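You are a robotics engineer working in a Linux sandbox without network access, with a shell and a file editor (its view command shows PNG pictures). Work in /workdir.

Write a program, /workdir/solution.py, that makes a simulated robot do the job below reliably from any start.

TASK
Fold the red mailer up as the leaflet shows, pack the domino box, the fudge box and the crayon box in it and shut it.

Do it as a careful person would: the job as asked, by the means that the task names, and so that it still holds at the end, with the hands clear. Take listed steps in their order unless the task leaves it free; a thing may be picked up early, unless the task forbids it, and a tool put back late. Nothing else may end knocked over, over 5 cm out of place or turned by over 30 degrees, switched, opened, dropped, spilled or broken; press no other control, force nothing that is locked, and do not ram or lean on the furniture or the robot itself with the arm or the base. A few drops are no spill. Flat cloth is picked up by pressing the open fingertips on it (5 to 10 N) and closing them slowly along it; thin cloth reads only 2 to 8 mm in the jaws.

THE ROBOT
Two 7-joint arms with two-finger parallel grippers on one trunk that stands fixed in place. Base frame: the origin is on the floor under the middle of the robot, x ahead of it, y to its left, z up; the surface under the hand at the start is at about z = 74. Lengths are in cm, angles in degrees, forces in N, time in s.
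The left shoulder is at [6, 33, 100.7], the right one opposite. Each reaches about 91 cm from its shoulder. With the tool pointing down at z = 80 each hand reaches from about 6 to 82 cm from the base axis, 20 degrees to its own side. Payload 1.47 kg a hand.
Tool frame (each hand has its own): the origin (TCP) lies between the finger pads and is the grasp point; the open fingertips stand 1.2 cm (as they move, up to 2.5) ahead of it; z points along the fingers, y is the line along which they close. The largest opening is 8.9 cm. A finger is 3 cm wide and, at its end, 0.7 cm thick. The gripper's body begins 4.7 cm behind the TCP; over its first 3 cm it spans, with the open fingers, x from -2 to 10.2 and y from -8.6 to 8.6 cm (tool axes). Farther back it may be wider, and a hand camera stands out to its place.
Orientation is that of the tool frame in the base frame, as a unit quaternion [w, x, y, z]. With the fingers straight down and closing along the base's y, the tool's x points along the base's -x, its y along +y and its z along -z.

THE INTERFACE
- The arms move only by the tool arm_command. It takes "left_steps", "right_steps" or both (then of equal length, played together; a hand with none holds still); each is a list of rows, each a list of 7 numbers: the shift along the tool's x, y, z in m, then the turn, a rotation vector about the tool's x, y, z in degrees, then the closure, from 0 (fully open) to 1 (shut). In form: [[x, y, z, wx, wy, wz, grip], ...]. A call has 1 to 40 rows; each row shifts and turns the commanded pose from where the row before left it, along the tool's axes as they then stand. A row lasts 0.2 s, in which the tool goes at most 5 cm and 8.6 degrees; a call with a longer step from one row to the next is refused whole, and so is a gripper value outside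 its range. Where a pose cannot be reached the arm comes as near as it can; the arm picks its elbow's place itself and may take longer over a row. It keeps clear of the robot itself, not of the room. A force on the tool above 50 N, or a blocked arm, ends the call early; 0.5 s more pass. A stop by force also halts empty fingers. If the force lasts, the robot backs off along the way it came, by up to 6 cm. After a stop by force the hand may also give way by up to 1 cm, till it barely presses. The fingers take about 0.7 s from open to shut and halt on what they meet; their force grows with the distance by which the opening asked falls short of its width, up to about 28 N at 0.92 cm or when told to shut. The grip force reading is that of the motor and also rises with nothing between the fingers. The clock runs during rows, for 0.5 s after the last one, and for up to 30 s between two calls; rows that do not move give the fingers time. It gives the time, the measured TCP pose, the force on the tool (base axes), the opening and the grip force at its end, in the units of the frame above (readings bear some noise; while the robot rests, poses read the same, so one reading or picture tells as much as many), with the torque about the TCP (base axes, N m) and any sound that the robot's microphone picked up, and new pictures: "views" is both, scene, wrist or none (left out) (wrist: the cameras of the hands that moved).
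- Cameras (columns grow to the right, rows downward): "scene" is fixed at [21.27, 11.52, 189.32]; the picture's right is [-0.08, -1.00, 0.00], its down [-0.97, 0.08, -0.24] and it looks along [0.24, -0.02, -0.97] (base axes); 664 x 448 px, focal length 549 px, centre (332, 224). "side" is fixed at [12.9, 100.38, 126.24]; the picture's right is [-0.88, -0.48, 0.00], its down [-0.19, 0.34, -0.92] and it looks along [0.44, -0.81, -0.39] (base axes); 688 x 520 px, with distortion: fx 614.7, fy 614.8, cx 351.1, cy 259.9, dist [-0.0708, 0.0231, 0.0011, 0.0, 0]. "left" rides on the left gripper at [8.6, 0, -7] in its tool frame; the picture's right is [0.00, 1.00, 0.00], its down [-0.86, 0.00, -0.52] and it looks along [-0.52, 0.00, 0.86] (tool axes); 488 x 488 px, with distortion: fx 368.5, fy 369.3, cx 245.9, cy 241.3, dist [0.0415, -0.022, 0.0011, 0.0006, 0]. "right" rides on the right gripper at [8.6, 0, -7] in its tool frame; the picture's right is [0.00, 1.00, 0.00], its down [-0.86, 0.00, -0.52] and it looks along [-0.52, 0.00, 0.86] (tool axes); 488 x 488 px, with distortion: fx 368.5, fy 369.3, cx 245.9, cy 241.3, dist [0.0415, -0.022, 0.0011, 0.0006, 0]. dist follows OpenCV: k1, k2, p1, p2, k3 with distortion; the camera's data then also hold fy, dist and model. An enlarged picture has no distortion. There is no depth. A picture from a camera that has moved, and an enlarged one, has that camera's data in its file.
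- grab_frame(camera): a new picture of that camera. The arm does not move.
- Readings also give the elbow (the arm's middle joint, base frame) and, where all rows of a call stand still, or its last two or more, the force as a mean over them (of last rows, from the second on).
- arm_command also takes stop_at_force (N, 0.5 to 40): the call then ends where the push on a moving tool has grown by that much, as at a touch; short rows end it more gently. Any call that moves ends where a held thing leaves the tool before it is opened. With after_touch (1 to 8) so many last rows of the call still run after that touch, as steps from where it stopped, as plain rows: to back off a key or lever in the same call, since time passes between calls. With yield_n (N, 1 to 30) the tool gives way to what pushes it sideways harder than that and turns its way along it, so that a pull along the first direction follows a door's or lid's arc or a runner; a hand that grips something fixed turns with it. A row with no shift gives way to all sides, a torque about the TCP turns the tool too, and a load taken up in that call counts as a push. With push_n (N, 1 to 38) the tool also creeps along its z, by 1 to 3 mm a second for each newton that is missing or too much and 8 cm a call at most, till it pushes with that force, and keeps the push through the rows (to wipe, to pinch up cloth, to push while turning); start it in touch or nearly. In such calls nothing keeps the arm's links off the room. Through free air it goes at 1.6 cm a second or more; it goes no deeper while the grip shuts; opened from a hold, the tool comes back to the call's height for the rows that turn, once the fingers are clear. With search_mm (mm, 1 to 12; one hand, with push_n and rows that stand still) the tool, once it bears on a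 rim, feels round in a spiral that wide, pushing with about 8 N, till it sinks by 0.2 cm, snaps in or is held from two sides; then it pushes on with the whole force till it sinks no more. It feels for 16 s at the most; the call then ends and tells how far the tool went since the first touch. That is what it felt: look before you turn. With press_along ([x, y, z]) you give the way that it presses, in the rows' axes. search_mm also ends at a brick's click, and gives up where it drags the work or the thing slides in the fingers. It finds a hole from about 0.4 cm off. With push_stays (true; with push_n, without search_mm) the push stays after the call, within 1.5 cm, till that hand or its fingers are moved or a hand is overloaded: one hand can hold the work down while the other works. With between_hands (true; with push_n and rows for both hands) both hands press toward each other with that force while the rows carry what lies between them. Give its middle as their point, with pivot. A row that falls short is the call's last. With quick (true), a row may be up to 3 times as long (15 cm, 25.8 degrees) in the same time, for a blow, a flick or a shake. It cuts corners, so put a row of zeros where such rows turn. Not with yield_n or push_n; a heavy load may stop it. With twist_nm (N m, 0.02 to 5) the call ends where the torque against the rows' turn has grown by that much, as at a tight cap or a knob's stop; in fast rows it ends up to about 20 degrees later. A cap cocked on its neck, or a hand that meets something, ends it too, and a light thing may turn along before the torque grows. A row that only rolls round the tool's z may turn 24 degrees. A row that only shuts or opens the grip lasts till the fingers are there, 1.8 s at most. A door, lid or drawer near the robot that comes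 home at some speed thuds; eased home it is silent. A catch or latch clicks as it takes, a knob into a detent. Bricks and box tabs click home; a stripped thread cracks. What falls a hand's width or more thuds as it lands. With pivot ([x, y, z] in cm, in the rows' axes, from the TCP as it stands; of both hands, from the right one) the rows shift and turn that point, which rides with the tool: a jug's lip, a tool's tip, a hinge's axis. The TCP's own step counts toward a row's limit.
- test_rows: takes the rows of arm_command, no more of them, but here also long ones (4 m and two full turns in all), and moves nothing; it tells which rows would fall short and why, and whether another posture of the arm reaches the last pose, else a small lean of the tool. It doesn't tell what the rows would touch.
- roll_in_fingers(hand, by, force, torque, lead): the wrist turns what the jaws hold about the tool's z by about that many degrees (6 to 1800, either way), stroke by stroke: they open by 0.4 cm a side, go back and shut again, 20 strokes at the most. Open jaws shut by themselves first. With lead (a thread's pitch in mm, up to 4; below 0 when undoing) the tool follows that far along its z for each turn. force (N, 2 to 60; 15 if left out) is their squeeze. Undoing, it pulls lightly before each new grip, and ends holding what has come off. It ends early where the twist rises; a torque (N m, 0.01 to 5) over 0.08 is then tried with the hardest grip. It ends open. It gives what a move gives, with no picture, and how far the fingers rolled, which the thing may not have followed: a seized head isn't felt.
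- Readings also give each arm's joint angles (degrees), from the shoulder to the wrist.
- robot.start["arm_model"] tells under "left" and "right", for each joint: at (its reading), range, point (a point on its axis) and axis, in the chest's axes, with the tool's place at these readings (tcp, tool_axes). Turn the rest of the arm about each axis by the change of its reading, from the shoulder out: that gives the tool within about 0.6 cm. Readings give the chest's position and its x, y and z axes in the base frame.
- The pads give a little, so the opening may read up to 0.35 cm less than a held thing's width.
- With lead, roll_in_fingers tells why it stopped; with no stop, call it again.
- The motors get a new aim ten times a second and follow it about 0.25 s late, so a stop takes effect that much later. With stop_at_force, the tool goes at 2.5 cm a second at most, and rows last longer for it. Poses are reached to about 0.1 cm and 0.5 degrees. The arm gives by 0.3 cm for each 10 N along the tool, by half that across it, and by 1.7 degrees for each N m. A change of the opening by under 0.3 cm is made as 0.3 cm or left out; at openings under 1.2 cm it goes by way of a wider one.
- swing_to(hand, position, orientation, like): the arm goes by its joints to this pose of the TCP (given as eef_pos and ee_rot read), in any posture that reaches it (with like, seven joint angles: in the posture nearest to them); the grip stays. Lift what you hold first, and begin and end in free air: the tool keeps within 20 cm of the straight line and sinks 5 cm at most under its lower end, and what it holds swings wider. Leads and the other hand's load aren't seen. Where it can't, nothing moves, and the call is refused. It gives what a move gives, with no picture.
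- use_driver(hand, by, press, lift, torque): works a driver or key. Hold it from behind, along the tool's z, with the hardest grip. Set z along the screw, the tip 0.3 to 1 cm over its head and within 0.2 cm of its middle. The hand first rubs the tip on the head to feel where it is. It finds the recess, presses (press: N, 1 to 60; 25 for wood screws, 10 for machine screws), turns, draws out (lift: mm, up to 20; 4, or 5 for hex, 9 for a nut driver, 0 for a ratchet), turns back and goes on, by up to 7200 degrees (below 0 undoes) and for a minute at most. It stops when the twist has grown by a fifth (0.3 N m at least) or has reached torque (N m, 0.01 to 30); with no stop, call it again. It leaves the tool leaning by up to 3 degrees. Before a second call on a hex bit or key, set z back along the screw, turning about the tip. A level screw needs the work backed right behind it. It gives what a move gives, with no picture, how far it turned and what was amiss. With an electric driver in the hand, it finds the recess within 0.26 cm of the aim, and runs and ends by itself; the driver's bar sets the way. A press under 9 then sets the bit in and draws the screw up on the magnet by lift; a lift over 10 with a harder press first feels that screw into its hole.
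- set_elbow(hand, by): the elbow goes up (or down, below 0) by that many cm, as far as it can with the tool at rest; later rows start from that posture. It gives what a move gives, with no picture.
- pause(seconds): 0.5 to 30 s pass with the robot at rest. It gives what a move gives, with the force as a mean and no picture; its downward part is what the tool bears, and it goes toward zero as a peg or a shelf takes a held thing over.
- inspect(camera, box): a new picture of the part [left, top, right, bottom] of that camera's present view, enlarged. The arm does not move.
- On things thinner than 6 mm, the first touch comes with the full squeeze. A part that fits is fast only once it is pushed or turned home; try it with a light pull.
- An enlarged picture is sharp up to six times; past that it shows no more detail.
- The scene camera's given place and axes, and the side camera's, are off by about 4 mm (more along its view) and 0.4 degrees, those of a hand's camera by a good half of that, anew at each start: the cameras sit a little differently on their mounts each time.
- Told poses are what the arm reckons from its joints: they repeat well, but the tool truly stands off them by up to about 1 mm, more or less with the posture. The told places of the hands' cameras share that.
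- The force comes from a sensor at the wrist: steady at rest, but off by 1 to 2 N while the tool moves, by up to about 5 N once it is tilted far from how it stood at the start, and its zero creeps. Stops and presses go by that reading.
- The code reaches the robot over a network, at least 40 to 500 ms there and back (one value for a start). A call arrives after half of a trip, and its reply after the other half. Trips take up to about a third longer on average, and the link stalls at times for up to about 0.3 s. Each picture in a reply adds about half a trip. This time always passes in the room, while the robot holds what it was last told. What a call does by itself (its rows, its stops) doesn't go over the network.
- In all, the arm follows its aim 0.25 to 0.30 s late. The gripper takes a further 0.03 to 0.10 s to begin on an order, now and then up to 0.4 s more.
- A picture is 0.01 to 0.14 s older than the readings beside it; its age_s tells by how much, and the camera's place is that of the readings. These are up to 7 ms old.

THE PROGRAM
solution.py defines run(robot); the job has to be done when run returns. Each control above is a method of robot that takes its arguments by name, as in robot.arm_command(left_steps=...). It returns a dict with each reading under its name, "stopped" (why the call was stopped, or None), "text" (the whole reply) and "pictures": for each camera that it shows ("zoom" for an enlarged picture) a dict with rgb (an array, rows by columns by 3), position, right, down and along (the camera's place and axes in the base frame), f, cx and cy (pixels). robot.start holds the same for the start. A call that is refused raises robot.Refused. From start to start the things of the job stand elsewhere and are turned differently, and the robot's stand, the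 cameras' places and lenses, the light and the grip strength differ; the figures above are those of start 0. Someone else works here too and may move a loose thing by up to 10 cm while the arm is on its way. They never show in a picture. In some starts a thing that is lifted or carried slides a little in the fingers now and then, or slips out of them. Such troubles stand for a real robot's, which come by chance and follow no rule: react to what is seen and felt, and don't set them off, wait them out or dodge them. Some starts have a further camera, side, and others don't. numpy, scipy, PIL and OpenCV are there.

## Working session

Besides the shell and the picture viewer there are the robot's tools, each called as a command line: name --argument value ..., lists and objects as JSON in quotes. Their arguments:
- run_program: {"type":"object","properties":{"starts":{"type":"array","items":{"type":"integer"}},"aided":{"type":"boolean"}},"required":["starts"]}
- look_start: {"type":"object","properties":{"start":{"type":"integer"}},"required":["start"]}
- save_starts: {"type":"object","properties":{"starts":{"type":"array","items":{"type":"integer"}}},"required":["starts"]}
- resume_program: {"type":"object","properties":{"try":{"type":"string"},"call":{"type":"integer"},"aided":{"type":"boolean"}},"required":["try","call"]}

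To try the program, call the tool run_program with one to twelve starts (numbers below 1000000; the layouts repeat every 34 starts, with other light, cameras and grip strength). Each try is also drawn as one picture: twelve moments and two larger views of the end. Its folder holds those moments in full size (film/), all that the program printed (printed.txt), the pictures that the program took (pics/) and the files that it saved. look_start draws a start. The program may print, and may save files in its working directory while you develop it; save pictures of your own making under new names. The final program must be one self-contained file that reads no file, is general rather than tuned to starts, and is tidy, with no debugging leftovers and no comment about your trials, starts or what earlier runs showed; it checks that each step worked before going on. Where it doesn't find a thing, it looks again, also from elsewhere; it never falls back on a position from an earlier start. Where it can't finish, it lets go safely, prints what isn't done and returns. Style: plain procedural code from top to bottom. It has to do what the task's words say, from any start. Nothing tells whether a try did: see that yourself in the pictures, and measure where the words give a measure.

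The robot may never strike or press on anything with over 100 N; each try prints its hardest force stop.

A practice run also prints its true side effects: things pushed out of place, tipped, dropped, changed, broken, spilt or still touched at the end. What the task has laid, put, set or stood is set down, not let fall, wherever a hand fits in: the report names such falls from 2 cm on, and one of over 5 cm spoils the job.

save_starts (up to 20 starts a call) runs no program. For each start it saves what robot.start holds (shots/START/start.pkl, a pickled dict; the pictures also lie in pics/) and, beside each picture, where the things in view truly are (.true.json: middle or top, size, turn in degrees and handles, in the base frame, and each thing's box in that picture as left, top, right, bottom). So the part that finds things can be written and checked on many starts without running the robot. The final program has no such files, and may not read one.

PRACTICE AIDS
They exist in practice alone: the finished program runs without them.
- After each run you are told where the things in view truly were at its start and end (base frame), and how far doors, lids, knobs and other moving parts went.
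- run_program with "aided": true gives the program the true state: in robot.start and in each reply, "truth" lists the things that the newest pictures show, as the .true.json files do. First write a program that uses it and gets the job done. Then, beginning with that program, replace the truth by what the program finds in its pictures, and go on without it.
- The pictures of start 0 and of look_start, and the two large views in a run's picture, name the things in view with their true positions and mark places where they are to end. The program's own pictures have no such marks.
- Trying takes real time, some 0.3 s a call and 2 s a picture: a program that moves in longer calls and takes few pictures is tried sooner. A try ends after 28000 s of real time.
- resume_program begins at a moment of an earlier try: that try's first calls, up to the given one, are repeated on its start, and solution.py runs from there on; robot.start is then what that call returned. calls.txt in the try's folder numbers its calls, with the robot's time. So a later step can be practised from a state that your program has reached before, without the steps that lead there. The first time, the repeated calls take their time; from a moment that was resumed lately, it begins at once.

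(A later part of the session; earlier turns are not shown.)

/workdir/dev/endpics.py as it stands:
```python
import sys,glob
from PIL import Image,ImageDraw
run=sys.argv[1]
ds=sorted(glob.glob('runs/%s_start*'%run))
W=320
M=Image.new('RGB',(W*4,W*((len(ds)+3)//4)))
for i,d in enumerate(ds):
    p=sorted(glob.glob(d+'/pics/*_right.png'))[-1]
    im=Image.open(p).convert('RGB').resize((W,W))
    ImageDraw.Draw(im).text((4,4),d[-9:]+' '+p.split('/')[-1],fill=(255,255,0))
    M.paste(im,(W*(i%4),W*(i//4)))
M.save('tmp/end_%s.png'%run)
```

run_program --starts '[1141,1147,1150,1152,1153,1154,1123,1125,1127,1129,1131,1133]'

```text
start 1141: the program ran to its end; ended at 816 s after 350 calls; force stops 0; side effects: none; picture: runs/101_start1141/film.png
truly, at the start (base frame, cm): red mailer middle [58.3, 6.9, 74.1], turned -90.0 degrees; domino box middle [57.4, -23.0, 74.8], turned -127.0 degrees; red mailer inside top [58.7, 6.9, 74.3], turned -90.0 degrees; fudge box middle [60.4, 40.4, 74.8], turned -73.0 degrees; crayon box middle [74.2, -16.6, 74.8], turned 117.0 degrees; red mailer left inner wall middle [58.5, 26.8, 74.1], turned to 0.0 degrees (shut 90.0, open 0.0); red mailer left wall top middle [58.4, 22.9, 74.1], turned to 0.0 degrees (shut 90.0, open 0.0); red mailer left outer wall middle [58.4, 18.9, 74.1], turned to -0.0 degrees (shut 90.0, open 0.0); red mailer left front ear middle [49.7, 17.2, 74.1], turned to -0.0 degrees (shut 90.0, open 0.0); red mailer left back ear middle [67.0, 17.1, 74.1], turned to 0.0 degrees (shut 90.0, open 0.0); red mailer right inner wall middle [58.1, -13.0, 74.1], turned to 0.0 degrees (shut 90.0, open 0.0); red mailer right front ear middle [49.6, -3.3, 74.1], turned to -0.0 degrees (shut 90.0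, open 0.0); red mailer front wall middle [49.5, 7.0, 74.1], turned to -0.0 degrees (shut 90.0, open 0.0); red mailer right wall top middle [58.2, -9.1, 74.1], turned to -0.0 degrees (shut 90.0, open 0.0); red mailer left lid wing middle [75.7, 16.6, 74.1], turned to 0.0 degrees (shut 90.0, open 0.0); leaflet middle [83.5, 46.2, 87.3], turned -100.0 degrees
truly, at the end (base frame, cm): red mailer middle [48.9, -0.7, 74.1], turned -90.0 degrees; domino box middle [48.9, -0.5, 75.1], turned -88.0 degrees; red mailer inside top [49.3, -0.7, 74.3], turned -90.0 degrees; fudge box middle [49.0, -0.7, 76.7], turned -90.0 degrees; crayon box middle [49.0, -0.4, 78.3], turned -90.0 degrees
truly, parts that move: red mailer left inner wall turns from 90 (shut) to 0 (open) degrees: 0 at the start, -0.2 to 110.8 on the way, 88.8 at the end; red mailer left wall top turns from 90 (shut) to 0 (open) degrees: 0 at the start, 0 to 99.2 on the way, 90.6 at the end; red mailer left outer wall turns from 90 (shut) to 0 (open) degrees: -0 at the start, -0.5 to 90.4 on the way, 89.6 at the end; red mailer left front ear turns from 90 (shut) to 0 (open) degrees: -0 at the start, -0 to 172 on the way, 89.5 at the end; red mailer left back ear turns from 90 (shut) to 0 (open) degrees: 0 at the start, -1.1 to 162.3 on the way, 89.5 at the end; red mailer right inner wall turns from 90 (shut) to 0 (open) degrees: 0 at the start, 0 to 110.2 on the way, 88.2 at the end; red mailer right front ear turns from 90 (shut) to 0 (open) degrees: -0 at the start, -0 to 172 on the way, 89.5 at the end; red mailer front wall turns from 90 (shut) to 0 (open) degrees: -0 at the start, -0 to 90.5 on the way, 89.4 at the end
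The mailer is folded, packed and shut.

start 1147: the program ran to its end; ended at 831 s after 335 calls; force stops 0; side effects: none; picture: runs/101_start1147/film.png
truly, at the start (base frame, cm): red mailer middle [54.4, 5.7, 74.1], turned -120.0 degrees; domino box middle [59.9, -26.6, 74.8], turned -37.0 degrees; red mailer inside top [54.7, 5.5, 74.3], turned -120.0 degrees; fudge box middle [67.5, 37.9, 74.8], turned -15.0 degrees; crayon box middle [86.3, -12.0, 74.8], turned 49.0 degrees; red mailer right inner wall middle [44.4, -11.4, 74.1], turned to 0.0 degrees (shut 90.0, open 0.0); red mailer right wall top middle [46.3, -8.1, 74.1], turned to 0.0 degrees (shut 90.0, open 0.0); red mailer right outer wall middle [48.3, -4.6, 74.1], turned to -0.0 degrees (shut 90.0, open 0.0); red mailer right back ear middle [56.7, -7.5, 74.1], turned to 0.0 degrees (shut 90.0, open 0.0); red mailer front wall middle [46.8, 10.1, 74.1], turned to -0.0 degrees (shut 90.0, open 0.0); red mailer left front ear middle [52.1, 19.0, 74.1], turned to -0.0 degrees (shut 90.0, open 0.0); red mailer right front ear middle [41.7, 1.2, 74.1], turned to -0.0 degrees (shut 90.0, open 0.0); red mailer right lid wing middle [64.4, -11.5, 74.1], turned to 0.0 degrees (shut 90.0, open 0.0); red mailer left outer wall middle [60.4, 16.1, 74.1], turned to -0.0 degrees (shut 90.0, open 0.0); red mailer left wall top middle [62.4, 19.5, 74.1], turned to 0.0 degrees (shut 90.0, open 0.0); red mailer back wall middle [62.0, 1.3, 74.1], turned to -0.0 degrees (shut 90.0, open 0.0)
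truly, at the end (base frame, cm): red mailer middle [48.7, -0.7, 74.1], turned -87.0 degrees; domino box middle [48.6, -0.6, 75.1], turned 93.0 degrees; red mailer inside top [49.1, -0.6, 74.3], turned -87.0 degrees; fudge box middle [48.7, -0.6, 76.7], turned -87.0 degrees; crayon box middle [48.7, -0.4, 78.3], turned 93.0 degrees
truly, parts that move: red mailer right inner wall turns from 90 (shut) to 0 (open) degrees: 0 at the start, 0 to 109.5 on the way, 90.7 at the end; red mailer right wall top turns from 90 (shut) to 0 (open) degrees: 0 at the start, 0 to 99 on the way, 88.7 at the end; red mailer right outer wall turns from 90 (shut) to 0 (open) degrees: -0 at the start, -0 to 90.3 on the way, 89.6 at the end; red mailer right back ear turns from 90 (shut) to 0 (open) degrees: 0 at the start, -1.1 to 167.5 on the way, 89.5 at the end; red mailer front wall turns from 90 (shut) to 0 (open) degrees: -0 at the start, -0 to 91 on the way, 89.5 at the end; red mailer left front ear turns from 90 (shut) to 0 (open) degrees: -0 at the start, -0.5 to 172 on the way, 89.5 at the end; red mailer right front ear turns from 90 (shut) to 0 (open) degrees: -0 at the start, -0.5 to 172 on the way, 89.5 at the end; red mailer right lid wing turns from 90 (shut) to 0 (open) degrees: 0 at the start, 0 to 172 on the way, 95.2 at the end
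The mailer is folded, packed and shut.

start 1150: the program ran to its end; ended at 785 s after 365 calls; force stops 0; side effects: none; picture: runs/101_start1150/film.png
truly, at the start (base frame, cm): red mailer middle [49.1, 4.3, 74.1], turned -6.0 degrees; domino box middle [37.9, -19.5, 74.8], turned -12.0 degrees; red mailer inside top [49.2, 4.7, 74.3], turned -6.0 degrees; fudge box middle [41.4, 48.1, 74.8], turned 40.0 degrees; crayon box middle [55.1, -18.1, 74.8], turned -1.0 degrees; red mailer lid middle [50.9, 21.7, 74.1], turned to -0.0 degrees (shut 90.0, open 0.0); red mailer tuck flap middle [51.7, 29.9, 74.1], turned to -0.0 degrees (shut 90.0, open 0.0); red mailer left lid wing middle [41.0, 22.6, 74.1], turned to 0.0 degrees (shut 90.0, open 0.0); red mailer back wall middle [50.0, 13.1, 74.1], turned to -0.0 degrees (shut 90.0, open 0.0); red mailer left back ear middle [39.8, 13.9, 74.1], turned to 0.0 degrees (shut 90.0, open 0.0); red mailer right lid wing middle [60.7, 20.6, 74.1], turned to 0.0 degrees (shut 90.0, open 0.0); red mailer right back ear middle [60.2, 11.9, 74.1], turned to 0.0 degrees (shut 90.0, open 0.0); red mailer left outer wall middle [37.2, 5.5, 74.1], turned to -0.0 degrees (shut 90.0, open 0.0); red mailer left front ear middle [38.1, -3.3, 74.1], turned to -0.0 degrees (shut 90.0, open 0.0); red mailer left wall top middle [33.2, 5.9, 74.1], turned to -0.0 degrees (shut 90.0, open 0.0); red mailer front wall middle [48.3, -4.4, 74.1], turned to 0.0 degrees (shut 90.0, open 0.0)
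truly, at the end (base frame, cm): red mailer middle [48.0, -1.4, 74.1], turned -91.0 degrees; domino box middle [47.9, -1.2, 75.1], turned 89.0 degrees; red mailer inside top [48.4, -1.4, 74.3], turned -91.0 degrees; fudge box middle [48.0, -1.2, 76.7], turned -91.0 degrees; crayon box middle [48.0, -1.3, 78.3], turned 89.0 degrees
truly, parts that move: red mailer lid turns from 90 (shut) to 0 (open) degrees: -0 at the start, -79.4 to 90.5 on the way, 90.5 at the end; red mailer tuck flap turns from 90 (shut) to 0 (open) degrees: -0 at the start, -0 to 122 on the way, 89.2 at the end; red mailer left lid wing turns from 90 (shut) to 0 (open) degrees: 0 at the start, 0 to 172 on the way, 93.1 at the end; red mailer back wall turns from 90 (shut) to 0 (open) degrees: -0 at the start, -0 to 91 on the way, 91 at the end; red mailer left back ear turns from 90 (shut) to 0 (open) degrees: 0 at the start, -1.1 to 165.4 on the way, 89.5 at the end; red mailer right lid wing turns from 90 (shut) to 0 (open) degrees: 0 at the start, 0 to 172 on the way, 91.7 at the end; red mailer right back ear turns from 90 (shut) to 0 (open) degrees: 0 at the start, -0.9 to 163.4 on the way, 89.5 at the end; red mailer left outer wall turns from 90 (shut) to 0 (open) degrees: -0 at the start, -0.1 to 90.3 on the way, 89.6 at the end
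The mailer is folded, packed and shut.

start 1152: the program ran to its end; ended at 811 s after 358 calls; force stops 0; side effects: none; picture: runs/101_start1152/film.png
truly, at the start (base frame, cm): red mailer middle [50.0, 9.3, 74.1], turned -76.0 degrees; domino box middle [45.7, -30.0, 74.8], turned 129.0 degrees; red mailer inside top [50.4, 9.4, 74.3], turned -76.0 degrees; fudge box middle [57.8, 43.7, 74.8], turned -127.0 degrees; crayon box middle [69.4, -9.2, 74.8], turned 143.0 degrees; red mailer right front ear middle [44.2, -2.8, 74.1], turned to -0.0 degrees (shut 90.0, open 0.0); red mailer right inner wall middle [54.9, -10.0, 74.1], turned to 0.0 degrees (shut 90.0, open 0.0); red mailer right wall top middle [53.9, -6.2, 74.1], turned to 0.0 degrees (shut 90.0, open 0.0); red mailer right outer wall middle [53.0, -2.4, 74.1], turned to -0.0 degrees (shut 90.0, open 0.0); red mailer left back ear middle [55.9, 21.3, 74.1], turned to 0.0 degrees (shut 90.0, open 0.0); red mailer left inner wall middle [45.2, 28.5, 74.1], turned to 0.0 degrees (shut 90.0, open 0.0); red mailer left lid wing middle [64.4, 23.1, 74.1], turned to 0.0 degrees (shut 90.0, open 0.0); red mailer left wall top middle [46.1, 24.8, 74.1], turned to 0.0 degrees (shut 90.0, open 0.0); red mailer left outer wall middle [47.1, 20.9, 74.1], turned to -0.0 degrees (shut 90.0, open 0.0); red mailer front wall middle [41.5, 7.1, 74.1], turned to 0.0 degrees (shut 90.0, open 0.0); red mailer right back ear middle [60.9, 1.4, 74.1], turned to 0.0 degrees (shut 90.0, open 0.0)
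truly, at the end (base frame, cm): red mailer middle [48.4, -0.8, 74.1], turned -89.0 degrees; domino box middle [48.4, -0.7, 75.1], turned -90.0 degrees; red mailer inside top [48.8, -0.8, 74.3], turned -89.0 degrees; fudge box middle [48.5, -0.7, 76.7], turned 91.0 degrees; crayon box middle [48.5, -0.6, 78.3], turned -88.0 degrees
truly, parts that move: red mailer right front ear turns from 90 (shut) to 0 (open) degrees: -0 at the start, -0.3 to 172 on the way, 89.5 at the end; red mailer right inner wall turns from 90 (shut) to 0 (open) degrees: 0 at the start, 0 to 109.4 on the way, 88.6 at the end; red mailer right wall top turns from 90 (shut) to 0 (open) degrees: 0 at the start, 0 to 98.1 on the way, 90.9 at the end; red mailer right outer wall turns from 90 (shut) to 0 (open) degrees: -0 at the start, -0 to 90.3 on the way, 89.6 at the end; red mailer left back ear turns from 90 (shut) to 0 (open) degrees: 0 at the start, -1.2 to 166.5 on the way, 89.5 at the end; red mailer left inner wall turns from 90 (shut) to 0 (open) degrees: 0 at the start, -0.2 to 110.5 on the way, 90.3 at the end; red mailer left lid wing turns from 90 (shut) to 0 (open) degrees: 0 at the start, 0 to 172 on the way, 94.4 at the end; red mailer left wall top turns from 90 (shut) to 0 (open) degrees: 0 at the start, 0 to 99 on the way, 89.2 at the end
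The mailer is folded, packed and shut.

start 1153: the program ran to its end; ended at 807 s after 375 calls; force stops 0; side effects: none; picture: runs/101_start1153/film.png
truly, at the start (base frame, cm): red mailer middle [43.2, -1.1, 74.1], turned -109.0 degrees; domino box middle [38.6, -30.5, 74.8], turned -99.0 degrees; red mailer inside top [43.5, -1.2, 74.3], turned -109.0 degrees; fudge box middle [50.4, 32.2, 74.8], turned 96.0 degrees; crayon box middle [52.6, -33.4, 74.8], turned 62.0 degrees; red mailer left outer wall middle [47.1, 10.3, 74.1], turned to -0.0 degrees (shut 90.0, open 0.0); red mailer left wall top middle [48.4, 14.0, 74.1], turned to 0.0 degrees (shut 90.0, open 0.0); red mailer left front ear middle [38.3, 11.5, 74.1], turned to -0.0 degrees (shut 90.0, open 0.0); red mailer left inner wall middle [49.6, 17.7, 74.1], turned to 0.0 degrees (shut 90.0, open 0.0); red mailer left back ear middle [54.7, 5.8, 74.1], turned to 0.0 degrees (shut 90.0, open 0.0); red mailer front wall middle [34.9, 1.8, 74.1], turned to -0.0 degrees (shut 90.0, open 0.0); red mailer back wall middle [51.5, -3.9, 74.1], turned to -0.0 degrees (shut 90.0, open 0.0); red mailer left lid wing middle [62.8, 2.6, 74.1], turned to 0.0 degrees (shut 90.0, open 0.0); red mailer right inner wall middle [36.7, -19.9, 74.1], turned to 0.0 degrees (shut 90.0, open 0.0); red mailer right front ear middle [31.6, -8.0, 74.1], turned to -0.0 degrees (shut 90.0, open 0.0); red mailer lid middle [59.6, -6.8, 74.1], turned to -0.0 degrees (shut 90.0, open 0.0)
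truly, at the end (base frame, cm): red mailer middle [47.7, -1.6, 74.1], turned -90.0 degrees; domino box middle [47.5, -1.6, 75.1], turned -90.0 degrees; red mailer inside top [48.1, -1.6, 74.3], turned -90.0 degrees; fudge box middle [47.6, -1.5, 76.7], turned 90.0 degrees; crayon box middle [47.6, -1.7, 78.3], turned 91.0 degrees
truly, parts that move: red mailer left outer wall turns from 90 (shut) to 0 (open) degrees: -0 at the start, -0.1 to 90.3 on the way, 89.6 at the end; red mailer left wall top turns from 90 (shut) to 0 (open) degrees: 0 at the start, 0 to 99.2 on the way, 90.3 at the end; red mailer left front ear turns from 90 (shut) to 0 (open) degrees: -0 at the start, -0.5 to 172 on the way, 89.6 at the end; red mailer left inner wall turns from 90 (shut) to 0 (open) degrees: 0 at the start, -0.1 to 109.5 on the way, 89.1 at the end; red mailer left back ear turns from 90 (shut) to 0 (open) degrees: 0 at the start, -1.3 to 162.7 on the way, 89.5 at the end; red mailer front wall turns from 90 (shut) to 0 (open) degrees: -0 at the start, -0 to 90.4 on the way, 89.3 at the end; red mailer back wall turns from 90 (shut) to 0 (open) degrees: -0 at the start, -0 to 91 on the way, 91 at the end; red mailer left lid wing turns from 90 (shut) to 0 (open) degrees: 0 at the start, 0 to 172 on the way, 92 at the end
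The mailer is folded, packed and shut.

start 1154: the program ran to its end; ended at 824 s after 338 calls; force stops 0; side effects: none; picture: runs/101_start1154/film.png
truly, at the start (base frame, cm): red mailer middle [42.8, 5.5, 74.1], turned -79.0 degrees; domino box middle [48.7, -26.7, 74.8], turned -147.0 degrees; red mailer inside top [43.2, 5.6, 74.3], turned -79.0 degrees; fudge box middle [56.3, 48.7, 74.8], turned 7.0 degrees; crayon box middle [70.0, -11.7, 74.8], turned -10.0 degrees; red mailer left back ear middle [49.3, 17.3, 74.1], turned to 0.0 degrees (shut 90.0, open 0.0); red mailer left outer wall middle [40.5, 17.3, 74.1], turned to -0.0 degrees (shut 90.0, open 0.0); red mailer left wall top middle [39.7, 21.2, 74.1], turned to 0.0 degrees (shut 90.0, open 0.0); red mailer left lid wing middle [57.9, 18.6, 74.1], turned to 0.0 degrees (shut 90.0, open 0.0); red mailer left inner wall middle [39.0, 25.0, 74.1], turned to 0.0 degrees (shut 90.0, open 0.0); red mailer right inner wall middle [46.6, -14.0, 74.1], turned to 0.0 degrees (shut 90.0, open 0.0); red mailer right wall top middle [45.9, -10.2, 74.1], turned to 0.0 degrees (shut 90.0, open 0.0); red mailer right outer wall middle [45.1, -6.2, 74.1], turned to -0.0 degrees (shut 90.0, open 0.0); red mailer back wall middle [51.4, 7.2, 74.1], turned to -0.0 degrees (shut 90.0, open 0.0); red mailer right front ear middle [36.3, -6.2, 74.1], turned to -0.0 degrees (shut 90.0, open 0.0); red mailer lid middle [59.9, 8.9, 74.1], turned to -0.0 degrees (shut 90.0, open 0.0)
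truly, at the end (base frame, cm): red mailer middle [50.3, -1.4, 74.1], turned -86.0 degrees; domino box middle [50.5, -1.5, 75.1], turned -85.0 degrees; red mailer inside top [50.7, -1.4, 74.3], turned -86.0 degrees; fudge box middle [50.3, -1.1, 76.7], turned -85.0 degrees; crayon box middle [50.4, -1.6, 78.3], turned 94.0 degrees
truly, parts that move: red mailer left back ear turns from 90 (shut) to 0 (open) degrees: 0 at the start, -1.1 to 168 on the way, 89.5 at the end; red mailer left outer wall turns from 90 (shut) to 0 (open) degrees: -0 at the start, -0 to 90.3 on the way, 89.6 at the end; red mailer left wall top turns from 90 (shut) to 0 (open) degrees: 0 at the start, 0 to 98.9 on the way, 89.7 at the end; red mailer left lid wing turns from 90 (shut) to 0 (open) degrees: 0 at the start, 0 to 172 on the way, 96.2 at the end; red mailer left inner wall turns from 90 (shut) to 0 (open) degrees: 0 at the start, -0.2 to 99.6 on the way, 89.8 at the end; red mailer right inner wall turns from 90 (shut) to 0 (open) degrees: 0 at the start, 0 to 110.5 on the way, 87.9 at the end; red mailer right wall top turns from 90 (shut) to 0 (open) degrees: 0 at the start, 0 to 98.3 on the way, 91.6 at the end; red mailer right outer wall turns from 90 (shut) to 0 (open) degrees: -0 at the start, -0 to 90.2 on the way, 89.6 at the end
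The mailer is folded, packed and shut.

start 1123: the program ran to its end; ended at 797 s after 365 calls; force stops 0; side effects: none; picture: runs/101_start1123/film.png
truly, at the start (base frame, cm): red mailer middle [38.3, 5.7, 74.1], turned -86.0 degrees; domino box middle [58.8, -34.5, 74.8], turned 57.0 degrees; red mailer inside top [38.7, 5.7, 74.3], turned -86.0 degrees; fudge box middle [52.0, 35.5, 74.8], turned -50.0 degrees; crayon box middle [57.6, -18.3, 74.8], turned 158.0 degrees; red mailer left outer wall middle [37.5, 17.6, 74.1], turned to -0.0 degrees (shut 90.0, open 0.0); red mailer left wall top middle [37.2, 21.6, 74.1], turned to 0.0 degrees (shut 90.0, open 0.0); red mailer left back ear middle [46.2, 16.5, 74.1], turned to 0.0 degrees (shut 90.0, open 0.0); red mailer left inner wall middle [36.9, 25.5, 74.1], turned to 0.0 degrees (shut 90.0, open 0.0); red mailer left lid wing middle [54.9, 16.7, 74.1], turned to 0.0 degrees (shut 90.0, open 0.0); red mailer left front ear middle [29.0, 15.3, 74.1], turned to -0.0 degrees (shut 90.0, open 0.0); red mailer back wall middle [47.1, 6.3, 74.1], turned to -0.0 degrees (shut 90.0, open 0.0); red mailer lid middle [55.7, 6.9, 74.1], turned to -0.0 degrees (shut 90.0, open 0.0); red mailer front wall middle [29.6, 5.0, 74.1], turned to -0.0 degrees (shut 90.0, open 0.0); red mailer right inner wall middle [39.7, -14.2, 74.1], turned to 0.0 degrees (shut 90.0, open 0.0); red mailer right wall top middle [39.5, -10.3, 74.1], turned to 0.0 degrees (shut 90.0, open 0.0)
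truly, at the end (base frame, cm): red mailer middle [49.0, -1.1, 74.1], turned -88.0 degrees; domino box middle [49.1, -1.1, 75.1], turned 91.0 degrees; red mailer inside top [49.4, -1.1, 74.3], turned -88.0 degrees; fudge box middle [49.1, -0.8, 76.7], turned -88.0 degrees; crayon box middle [49.1, -1.2, 78.3], turned -88.0 degrees
truly, parts that move: red mailer left outer wall turns from 90 (shut) to 0 (open) degrees: -0 at the start, -0 to 90.4 on the way, 89.6 at the end; red mailer left wall top turns from 90 (shut) to 0 (open) degrees: 0 at the start, 0 to 99.1 on the way, 90.4 at the end; red mailer left back ear turns from 90 (shut) to 0 (open) degrees: 0 at the start, -1.1 to 164.1 on the way, 89.5 at the end; red mailer left inner wall turns from 90 (shut) to 0 (open) degrees: 0 at the start, -0.2 to 109.8 on the way, 89 at the end; red mailer left lid wing turns from 90 (shut) to 0 (open) degrees: 0 at the start, 0 to 172 on the way, 94.4 at the end; red mailer left front ear turns from 90 (shut) to 0 (open) degrees: -0 at the start, -0.4 to 172 on the way, 89.6 at the end; red mailer back wall turns from 90 (shut) to 0 (open) degrees: -0 at the start, -0 to 91 on the way, 91 at the end; red mailer lid turns from 90 (shut) to 0 (open) degrees: -0 at the start, -78.9 to 91.5 on the way, 91.4 at the end
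The mailer is folded, packed and shut.

start 1125: the program ran to its end; ended at 816 s after 345 calls; force stops 0; side effects: none; picture: runs/101_start1125/film.png
truly, at the start (base frame, cm): red mailer middle [51.0, 12.5, 74.1], turned -128.0 degrees; domino box middle [59.4, -17.4, 74.8], turned -86.0 degrees; red mailer inside top [51.3, 12.2, 74.3], turned -128.0 degrees; fudge box middle [68.4, 41.2, 74.8], turned 11.0 degrees; crayon box middle [82.8, -9.3, 74.8], turned -121.0 degrees; red mailer left front ear middle [50.6, 25.9, 74.1], turned to -0.0 degrees (shut 90.0, open 0.0); red mailer left inner wall middle [63.3, 28.1, 74.1], turned to 0.0 degrees (shut 90.0, open 0.0); red mailer left wall top middle [60.9, 25.1, 74.1], turned to 0.0 degrees (shut 90.0, open 0.0); red mailer left outer wall middle [58.4, 21.9, 74.1], turned to -0.0 degrees (shut 90.0, open 0.0); red mailer front wall middle [44.1, 17.9, 74.1], turned to 0.0 degrees (shut 90.0, open 0.0); red mailer left back ear middle [64.2, 15.2, 74.1], turned to 0.0 degrees (shut 90.0, open 0.0); red mailer right inner wall middle [38.8, -3.2, 74.1], turned to -0.0 degrees (shut 90.0, open 0.0); red mailer right wall top middle [41.2, -0.1, 74.1], turned to -0.0 degrees (shut 90.0, open 0.0); red mailer right back ear middle [51.5, -0.9, 74.1], turned to 0.0 degrees (shut 90.0, open 0.0); red mailer right lid wing middle [58.6, -6.0, 74.1], turned to 0.0 degrees (shut 90.0, open 0.0); red mailer right outer wall middle [43.6, 3.0, 74.1], turned to -0.0 degrees (shut 90.0, open 0.0)
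truly, at the end (base frame, cm): red mailer middle [48.5, -0.7, 74.1], turned -85.0 degrees; domino box middle [48.3, -0.8, 75.1], turned -86.0 degrees; red mailer inside top [48.9, -0.7, 74.3], turned -85.0 degrees; fudge box middle [48.5, -0.1, 76.7], turned -85.0 degrees; crayon box middle [48.5, -0.8, 78.3], turned -85.0 degrees
truly, parts that move: red mailer left front ear turns from 90 (shut) to 0 (open) degrees: -0 at the start, -0.4 to 172 on the way, 89.5 at the end; red mailer left inner wall turns from 90 (shut) to 0 (open) degrees: 0 at the start, -0.2 to 109.9 on the way, 86.6 at the end; red mailer left wall top turns from 90 (shut) to 0 (open) degrees: 0 at the start, 0 to 99.2 on the way, 92.9 at the end; red mailer left outer wall turns from 90 (shut) to 0 (open) degrees: -0 at the start, -0.1 to 90.4 on the way, 89.6 at the end; red mailer front wall turns from 90 (shut) to 0 (open) degrees: 0 at the start, 0 to 91.1 on the way, 89.4 at the end; red mailer left back ear turns from 90 (shut) to 0 (open) degrees: 0 at the start, -1.3 to 163.1 on the way, 89.5 at the end; red mailer right inner wall turns from 90 (shut) to 0 (open) degrees: -0 at the start, -0 to 102.3 on the way, 87.3 at the end; red mailer right wall top turns from 90 (shut) to 0 (open) degrees: -0 at the start, -0 to 98.9 on the way, 92.1 at the end
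The mailer is folded, packed and shut.

start 1127: the program ran to its end; ended at 1029 s after 418 calls; force stops 0; side effects: none; picture: runs/101_start1127/film.png
truly, at the start (base frame, cm): red mailer middle [56.4, 5.5, 74.1], turned 51.0 degrees; domino box middle [48.5, -27.9, 74.8], turned 165.0 degrees; red mailer inside top [56.1, 5.8, 74.3], turned 51.0 degrees; fudge box middle [49.1, 39.0, 74.8], turned 65.0 degrees; crayon box middle [78.4, -15.6, 74.8], turned -7.0 degrees; red mailer left inner wall middle [44.0, -10.0, 74.1], turned to 0.0 degrees (shut 90.0, open 0.0); red mailer left wall top middle [46.5, -7.0, 74.1], turned to 0.0 degrees (shut 90.0, open 0.0); red mailer left outer wall middle [49.0, -3.9, 74.1], turned to -0.0 degrees (shut 90.0, open 0.0); red mailer lid middle [42.8, 16.4, 74.1], turned to -0.0 degrees (shut 90.0, open 0.0); red mailer left front ear middle [56.8, -7.9, 74.1], turned to -0.0 degrees (shut 90.0, open 0.0); red mailer tuck flap middle [36.3, 21.5, 74.1], turned to -0.0 degrees (shut 90.0, open 0.0); red mailer back wall middle [49.5, 11.0, 74.1], turned to -0.0 degrees (shut 90.0, open 0.0); red mailer right lid wing middle [49.0, 24.1, 74.1], turned to 0.0 degrees (shut 90.0, open 0.0); red mailer left lid wing middle [36.7, 8.6, 74.1], turned to 0.0 degrees (shut 90.0, open 0.0); red mailer left back ear middle [43.3, 2.9, 74.1], turned to 0.0 degrees (shut 90.0, open 0.0); red mailer right back ear middle [56.1, 18.9, 74.1], turned to 0.0 degrees (shut 90.0, open 0.0)
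truly, at the end (base frame, cm): red mailer middle [48.8, -0.3, 74.1], turned -87.0 degrees; domino box middle [48.6, -0.2, 75.1], turned -87.0 degrees; red mailer inside top [49.2, -0.3, 74.3], turned -87.0 degrees; fudge box middle [48.7, -0.2, 76.7], turned -87.0 degrees; crayon box middle [48.8, -0.1, 78.3], turned 93.0 degrees
truly, parts that move: red mailer left inner wall turns from 90 (shut) to 0 (open) degrees: 0 at the start, -0.3 to 110.6 on the way, 88.6 at the end; red mailer left wall top turns from 90 (shut) to 0 (open) degrees: 0 at the start, 0 to 99.2 on the way, 90.9 at the end; red mailer left outer wall turns from 90 (shut) to 0 (open) degrees: -0 at the start, -1.2 to 90.3 on the way, 89.6 at the end; red mailer lid turns from 90 (shut) to 0 (open) degrees: -0 at the start, -79.6 to 90.2 on the way, 90.2 at the end; red mailer left front ear turns from 90 (shut) to 0 (open) degrees: -0 at the start, -0.4 to 172 on the way, 89.5 at the end; red mailer tuck flap turns from 90 (shut) to 0 (open) degrees: -0 at the start, -0 to 108.6 on the way, 89.5 at the end; red mailer back wall turns from 90 (shut) to 0 (open) degrees: -0 at the start, -0 to 90.9 on the way, 90.9 at the end; red mailer right lid wing turns from 90 (shut) to 0 (open) degrees: 0 at the start, 0 to 172 on the way, 95.3 at the end
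The mailer is folded, packed and shut.

start 1129: the program ran to its end; ended at 785 s after 366 calls; force stops 0; side effects: none; picture: runs/101_start1129/film.png
truly, at the start (base frame, cm): red mailer middle [57.7, -11.8, 74.1], turned -112.0 degrees; domino box middle [55.4, -48.9, 74.8], turned 85.0 degrees; red mailer inside top [58.1, -11.9, 74.3], turned -112.0 degrees; fudge box middle [75.5, 19.8, 74.8], turned -169.0 degrees; crayon box middle [64.3, -38.2, 74.8], turned 85.0 degrees; red mailer left front ear middle [53.5, 1.0, 74.1], turned to -0.0 degrees (shut 90.0, open 0.0); red mailer right inner wall middle [50.3, -30.2, 74.1], turned to 0.0 degrees (shut 90.0, open 0.0); red mailer right wall top middle [51.8, -26.6, 74.1], turned to 0.0 degrees (shut 90.0, open 0.0); red mailer front wall middle [49.6, -8.5, 74.1], turned to -0.0 degrees (shut 90.0, open 0.0); red mailer left wall top middle [63.6, 3.1, 74.1], turned to 0.0 degrees (shut 90.0, open 0.0); red mailer left outer wall middle [62.1, -0.6, 74.1], turned to -0.0 degrees (shut 90.0, open 0.0); red mailer left inner wall middle [65.1, 6.7, 74.1], turned to 0.0 degrees (shut 90.0, open 0.0); red mailer right outer wall middle [53.2, -22.9, 74.1], turned to -0.0 degrees (shut 90.0, open 0.0); red mailer right front ear middle [45.8, -18.1, 74.1], turned to -0.0 degrees (shut 90.0, open 0.0); red mailer right back ear middle [61.9, -24.5, 74.1], turned to 0.0 degrees (shut 90.0, open 0.0); red mailer right lid wing middle [70.1, -27.4, 74.1], turned to 0.0 degrees (shut 90.0, open 0.0)
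truly, at the end (base frame, cm): red mailer middle [48.2, -2.2, 74.1], turned -92.0 degrees; domino box middle [48.2, -2.2, 75.1], turned 87.0 degrees; red mailer inside top [48.6, -2.2, 74.3], turned -92.0 degrees; fudge box middle [48.3, -2.1, 76.7], turned 87.0 degrees; crayon box middle [48.3, -2.3, 78.3], turned 87.0 degrees
truly, parts that move: red mailer left front ear turns from 90 (shut) to 0 (open) degrees: -0 at the start, -0.5 to 172 on the way, 89.5 at the end; red mailer right inner wall turns from 90 (shut) to 0 (open) degrees: 0 at the start, 0 to 109.8 on the way, 89.2 at the end; red mailer right wall top turns from 90 (shut) to 0 (open) degrees: 0 at the start, 0 to 99.2 on the way, 90.3 at the end; red mailer front wall turns from 90 (shut) to 0 (open) degrees: -0 at the start, -0 to 90.3 on the way, 89.4 at the end; red mailer left wall top turns from 90 (shut) to 0 (open) degrees: 0 at the start, 0 to 99.1 on the way, 92.5 at the end; red mailer left outer wall turns from 90 (shut) to 0 (open) degrees: -0 at the start, -0.1 to 90.3 on the way, 89.6 at the end; red mailer left inner wall turns from 90 (shut) to 0 (open) degrees: 0 at the start, -0.1 to 109.9 on the way, 87 at the end; red mailer right outer wall turns from 90 (shut) to 0 (open) degrees: -0 at the start, -0 to 90.3 on the way, 89.6 at the end
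The mailer is folded, packed and shut.

start 1131: the program ran to its end; ended at 756 s after 349 calls; force stops 0; side effects: none; picture: runs/101_start1131/film.png
truly, at the start (base frame, cm): red mailer middle [48.0, 2.5, 74.1], turned -69.0 degrees; domino box middle [74.9, -36.6, 74.8], turned 136.0 degrees; red mailer inside top [48.4, 2.7, 74.3], turned -69.0 degrees; fudge box middle [58.7, 34.0, 74.8], turned -32.0 degrees; crayon box middle [76.0, -23.4, 74.8], turned 89.0 degrees; red mailer left outer wall middle [43.7, 13.7, 74.1], turned to -0.0 degrees (shut 90.0, open 0.0); red mailer left wall top middle [42.2, 17.4, 74.1], turned to 0.0 degrees (shut 90.0, open 0.0); red mailer left back ear middle [52.4, 15.3, 74.1], turned to 0.0 degrees (shut 90.0, open 0.0); red mailer left front ear middle [36.2, 9.0, 74.1], turned to -0.0 degrees (shut 90.0, open 0.0); red mailer left inner wall middle [40.8, 21.0, 74.1], turned to 0.0 degrees (shut 90.0, open 0.0); red mailer right inner wall middle [55.3, -16.0, 74.1], turned to 0.0 degrees (shut 90.0, open 0.0); red mailer back wall middle [56.3, 5.7, 74.1], turned to -0.0 degrees (shut 90.0, open 0.0); red mailer front wall middle [39.9, -0.7, 74.1], turned to -0.0 degrees (shut 90.0, open 0.0); red mailer right wall top middle [53.8, -12.4, 74.1], turned to 0.0 degrees (shut 90.0, open 0.0); red mailer right front ear middle [43.7, -10.2, 74.1], turned to -0.0 degrees (shut 90.0, open 0.0); red mailer right outer wall middle [52.4, -8.6, 74.1], turned to -0.0 degrees (shut 90.0, open 0.0)
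truly, at the end (base frame, cm): red mailer middle [48.3, -1.0, 74.1], turned -88.0 degrees; domino box middle [48.4, -1.0, 75.1], turned -87.0 degrees; red mailer inside top [48.7, -1.0, 74.3], turned -88.0 degrees; fudge box middle [48.3, -1.1, 76.7], turned -88.0 degrees; crayon box middle [48.3, -1.0, 78.3], turned 92.0 degrees
truly, parts that move: red mailer left outer wall turns from 90 (shut) to 0 (open) degrees: -0 at the start, -0.1 to 90.3 on the way, 89.6 at the end; red mailer left wall top turns from 90 (shut) to 0 (open) degrees: 0 at the start, 0 to 99.1 on the way, 92 at the end; red mailer left back ear turns from 90 (shut) to 0 (open) degrees: 0 at the start, -1.1 to 166.6 on the way, 89.5 at the end; red mailer left front ear turns from 90 (shut) to 0 (open) degrees: -0 at the start, -0.4 to 172 on the way, 89.5 at the end; red mailer left inner wall turns from 90 (shut) to 0 (open) degrees: 0 at the start, -0.1 to 109.9 on the way, 87.5 at the end; red mailer right inner wall turns from 90 (shut) to 0 (open) degrees: 0 at the start, 0 to 99.1 on the way, 94 at the end; red mailer back wall turns from 90 (shut) to 0 (open) degrees: -0 at the start, -0 to 91 on the way, 91 at the end; red mailer front wall turns from 90 (shut) to 0 (open) degrees: -0 at the start, -0 to 90.4 on the way, 89.3 at the end
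The mailer is folded, packed and shut.

start 1133: the program ran to its end; ended at 752 s after 343 calls; force stops 0; side effects: none; picture: runs/101_start1133/film.png
truly, at the start (base frame, cm): red mailer middle [57.6, 16.5, 74.1], turned -87.0 degrees; domino box middle [68.9, -20.9, 74.8], turned 153.0 degrees; red mailer inside top [58.0, 16.5, 74.3], turned -87.0 degrees; fudge box middle [68.9, 34.2, 74.8], turned -34.0 degrees; crayon box middle [75.1, -3.8, 74.8], turned -3.0 degrees; red mailer right inner wall middle [58.7, -3.4, 74.1], turned to 0.0 degrees (shut 90.0, open 0.0); red mailer front wall middle [48.9, 16.0, 74.1], turned to -0.0 degrees (shut 90.0, open 0.0); red mailer right front ear middle [49.5, 5.8, 74.1], turned to -0.0 degrees (shut 90.0, open 0.0); red mailer left front ear middle [48.5, 26.3, 74.1], turned to -0.0 degrees (shut 90.0, open 0.0); red mailer right wall top middle [58.5, 0.5, 74.1], turned to 0.0 degrees (shut 90.0, open 0.0); red mailer right outer wall middle [58.3, 4.5, 74.1], turned to -0.0 degrees (shut 90.0, open 0.0); red mailer left outer wall middle [57.0, 28.5, 74.1], turned to -0.0 degrees (shut 90.0, open 0.0); red mailer left wall top middle [56.8, 32.4, 74.1], turned to 0.0 degrees (shut 90.0, open 0.0); red mailer left inner wall middle [56.6, 36.3, 74.1], turned to 0.0 degrees (shut 90.0, open 0.0); red mailer right back ear middle [66.8, 6.7, 74.1], turned to 0.0 degrees (shut 90.0, open 0.0); red mailer left back ear middle [65.7, 27.2, 74.1], turned to 0.0 degrees (shut 90.0, open 0.0)
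truly, at the end (base frame, cm): red mailer middle [47.8, -1.6, 74.1], turned -90.0 degrees; domino box middle [47.6, -1.2, 75.1], turned -91.0 degrees; red mailer inside top [48.2, -1.6, 74.3], turned -90.0 degrees; fudge box middle [47.9, -1.7, 76.7], turned -90.0 degrees; crayon box middle [47.6, -1.3, 78.3], turned 90.0 degrees
truly, parts that move: red mailer right inner wall turns from 90 (shut) to 0 (open) degrees: 0 at the start, 0 to 110.2 on the way, 88.6 at the end; red mailer front wall turns from 90 (shut) to 0 (open) degrees: -0 at the start, -0 to 90.6 on the way, 89.3 at the end; red mailer right front ear turns from 90 (shut) to 0 (open) degrees: -0 at the start, -0.6 to 172 on the way, 89.5 at the end; red mailer left front ear turns from 90 (shut) to 0 (open) degrees: -0 at the start, -0.6 to 172 on the way, 89.5 at the end; red mailer right wall top turns from 90 (shut) to 0 (open) degrees: 0 at the start, 0 to 99.2 on the way, 90.8 at the end; red mailer right outer wall turns from 90 (shut) to 0 (open) degrees: -0 at the start, -0 to 90.4 on the way, 89.6 at the end; red mailer left outer wall turns from 90 (shut) to 0 (open) degrees: -0 at the start, -0.3 to 90.3 on the way, 89.6 at the end; red mailer left wall top turns from 90 (shut) to 0 (open) degrees: 0 at the start, 0 to 99.1 on the way, 91.6 at the end
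The mailer is folded, packed and shut.
```

```bash
cd /workdir; python3 dev/endpics.py 101; grep -il "thud\|left the tool" runs/101_*/calls.txt; head -5 runs/101_start1127/calls.txt
```

```text
1 2.5 s swing_to
2 5.8 s swing_to
3 6.2 s grab_frame
4 7.3 s inspect
5 13.5 s arm_command
```

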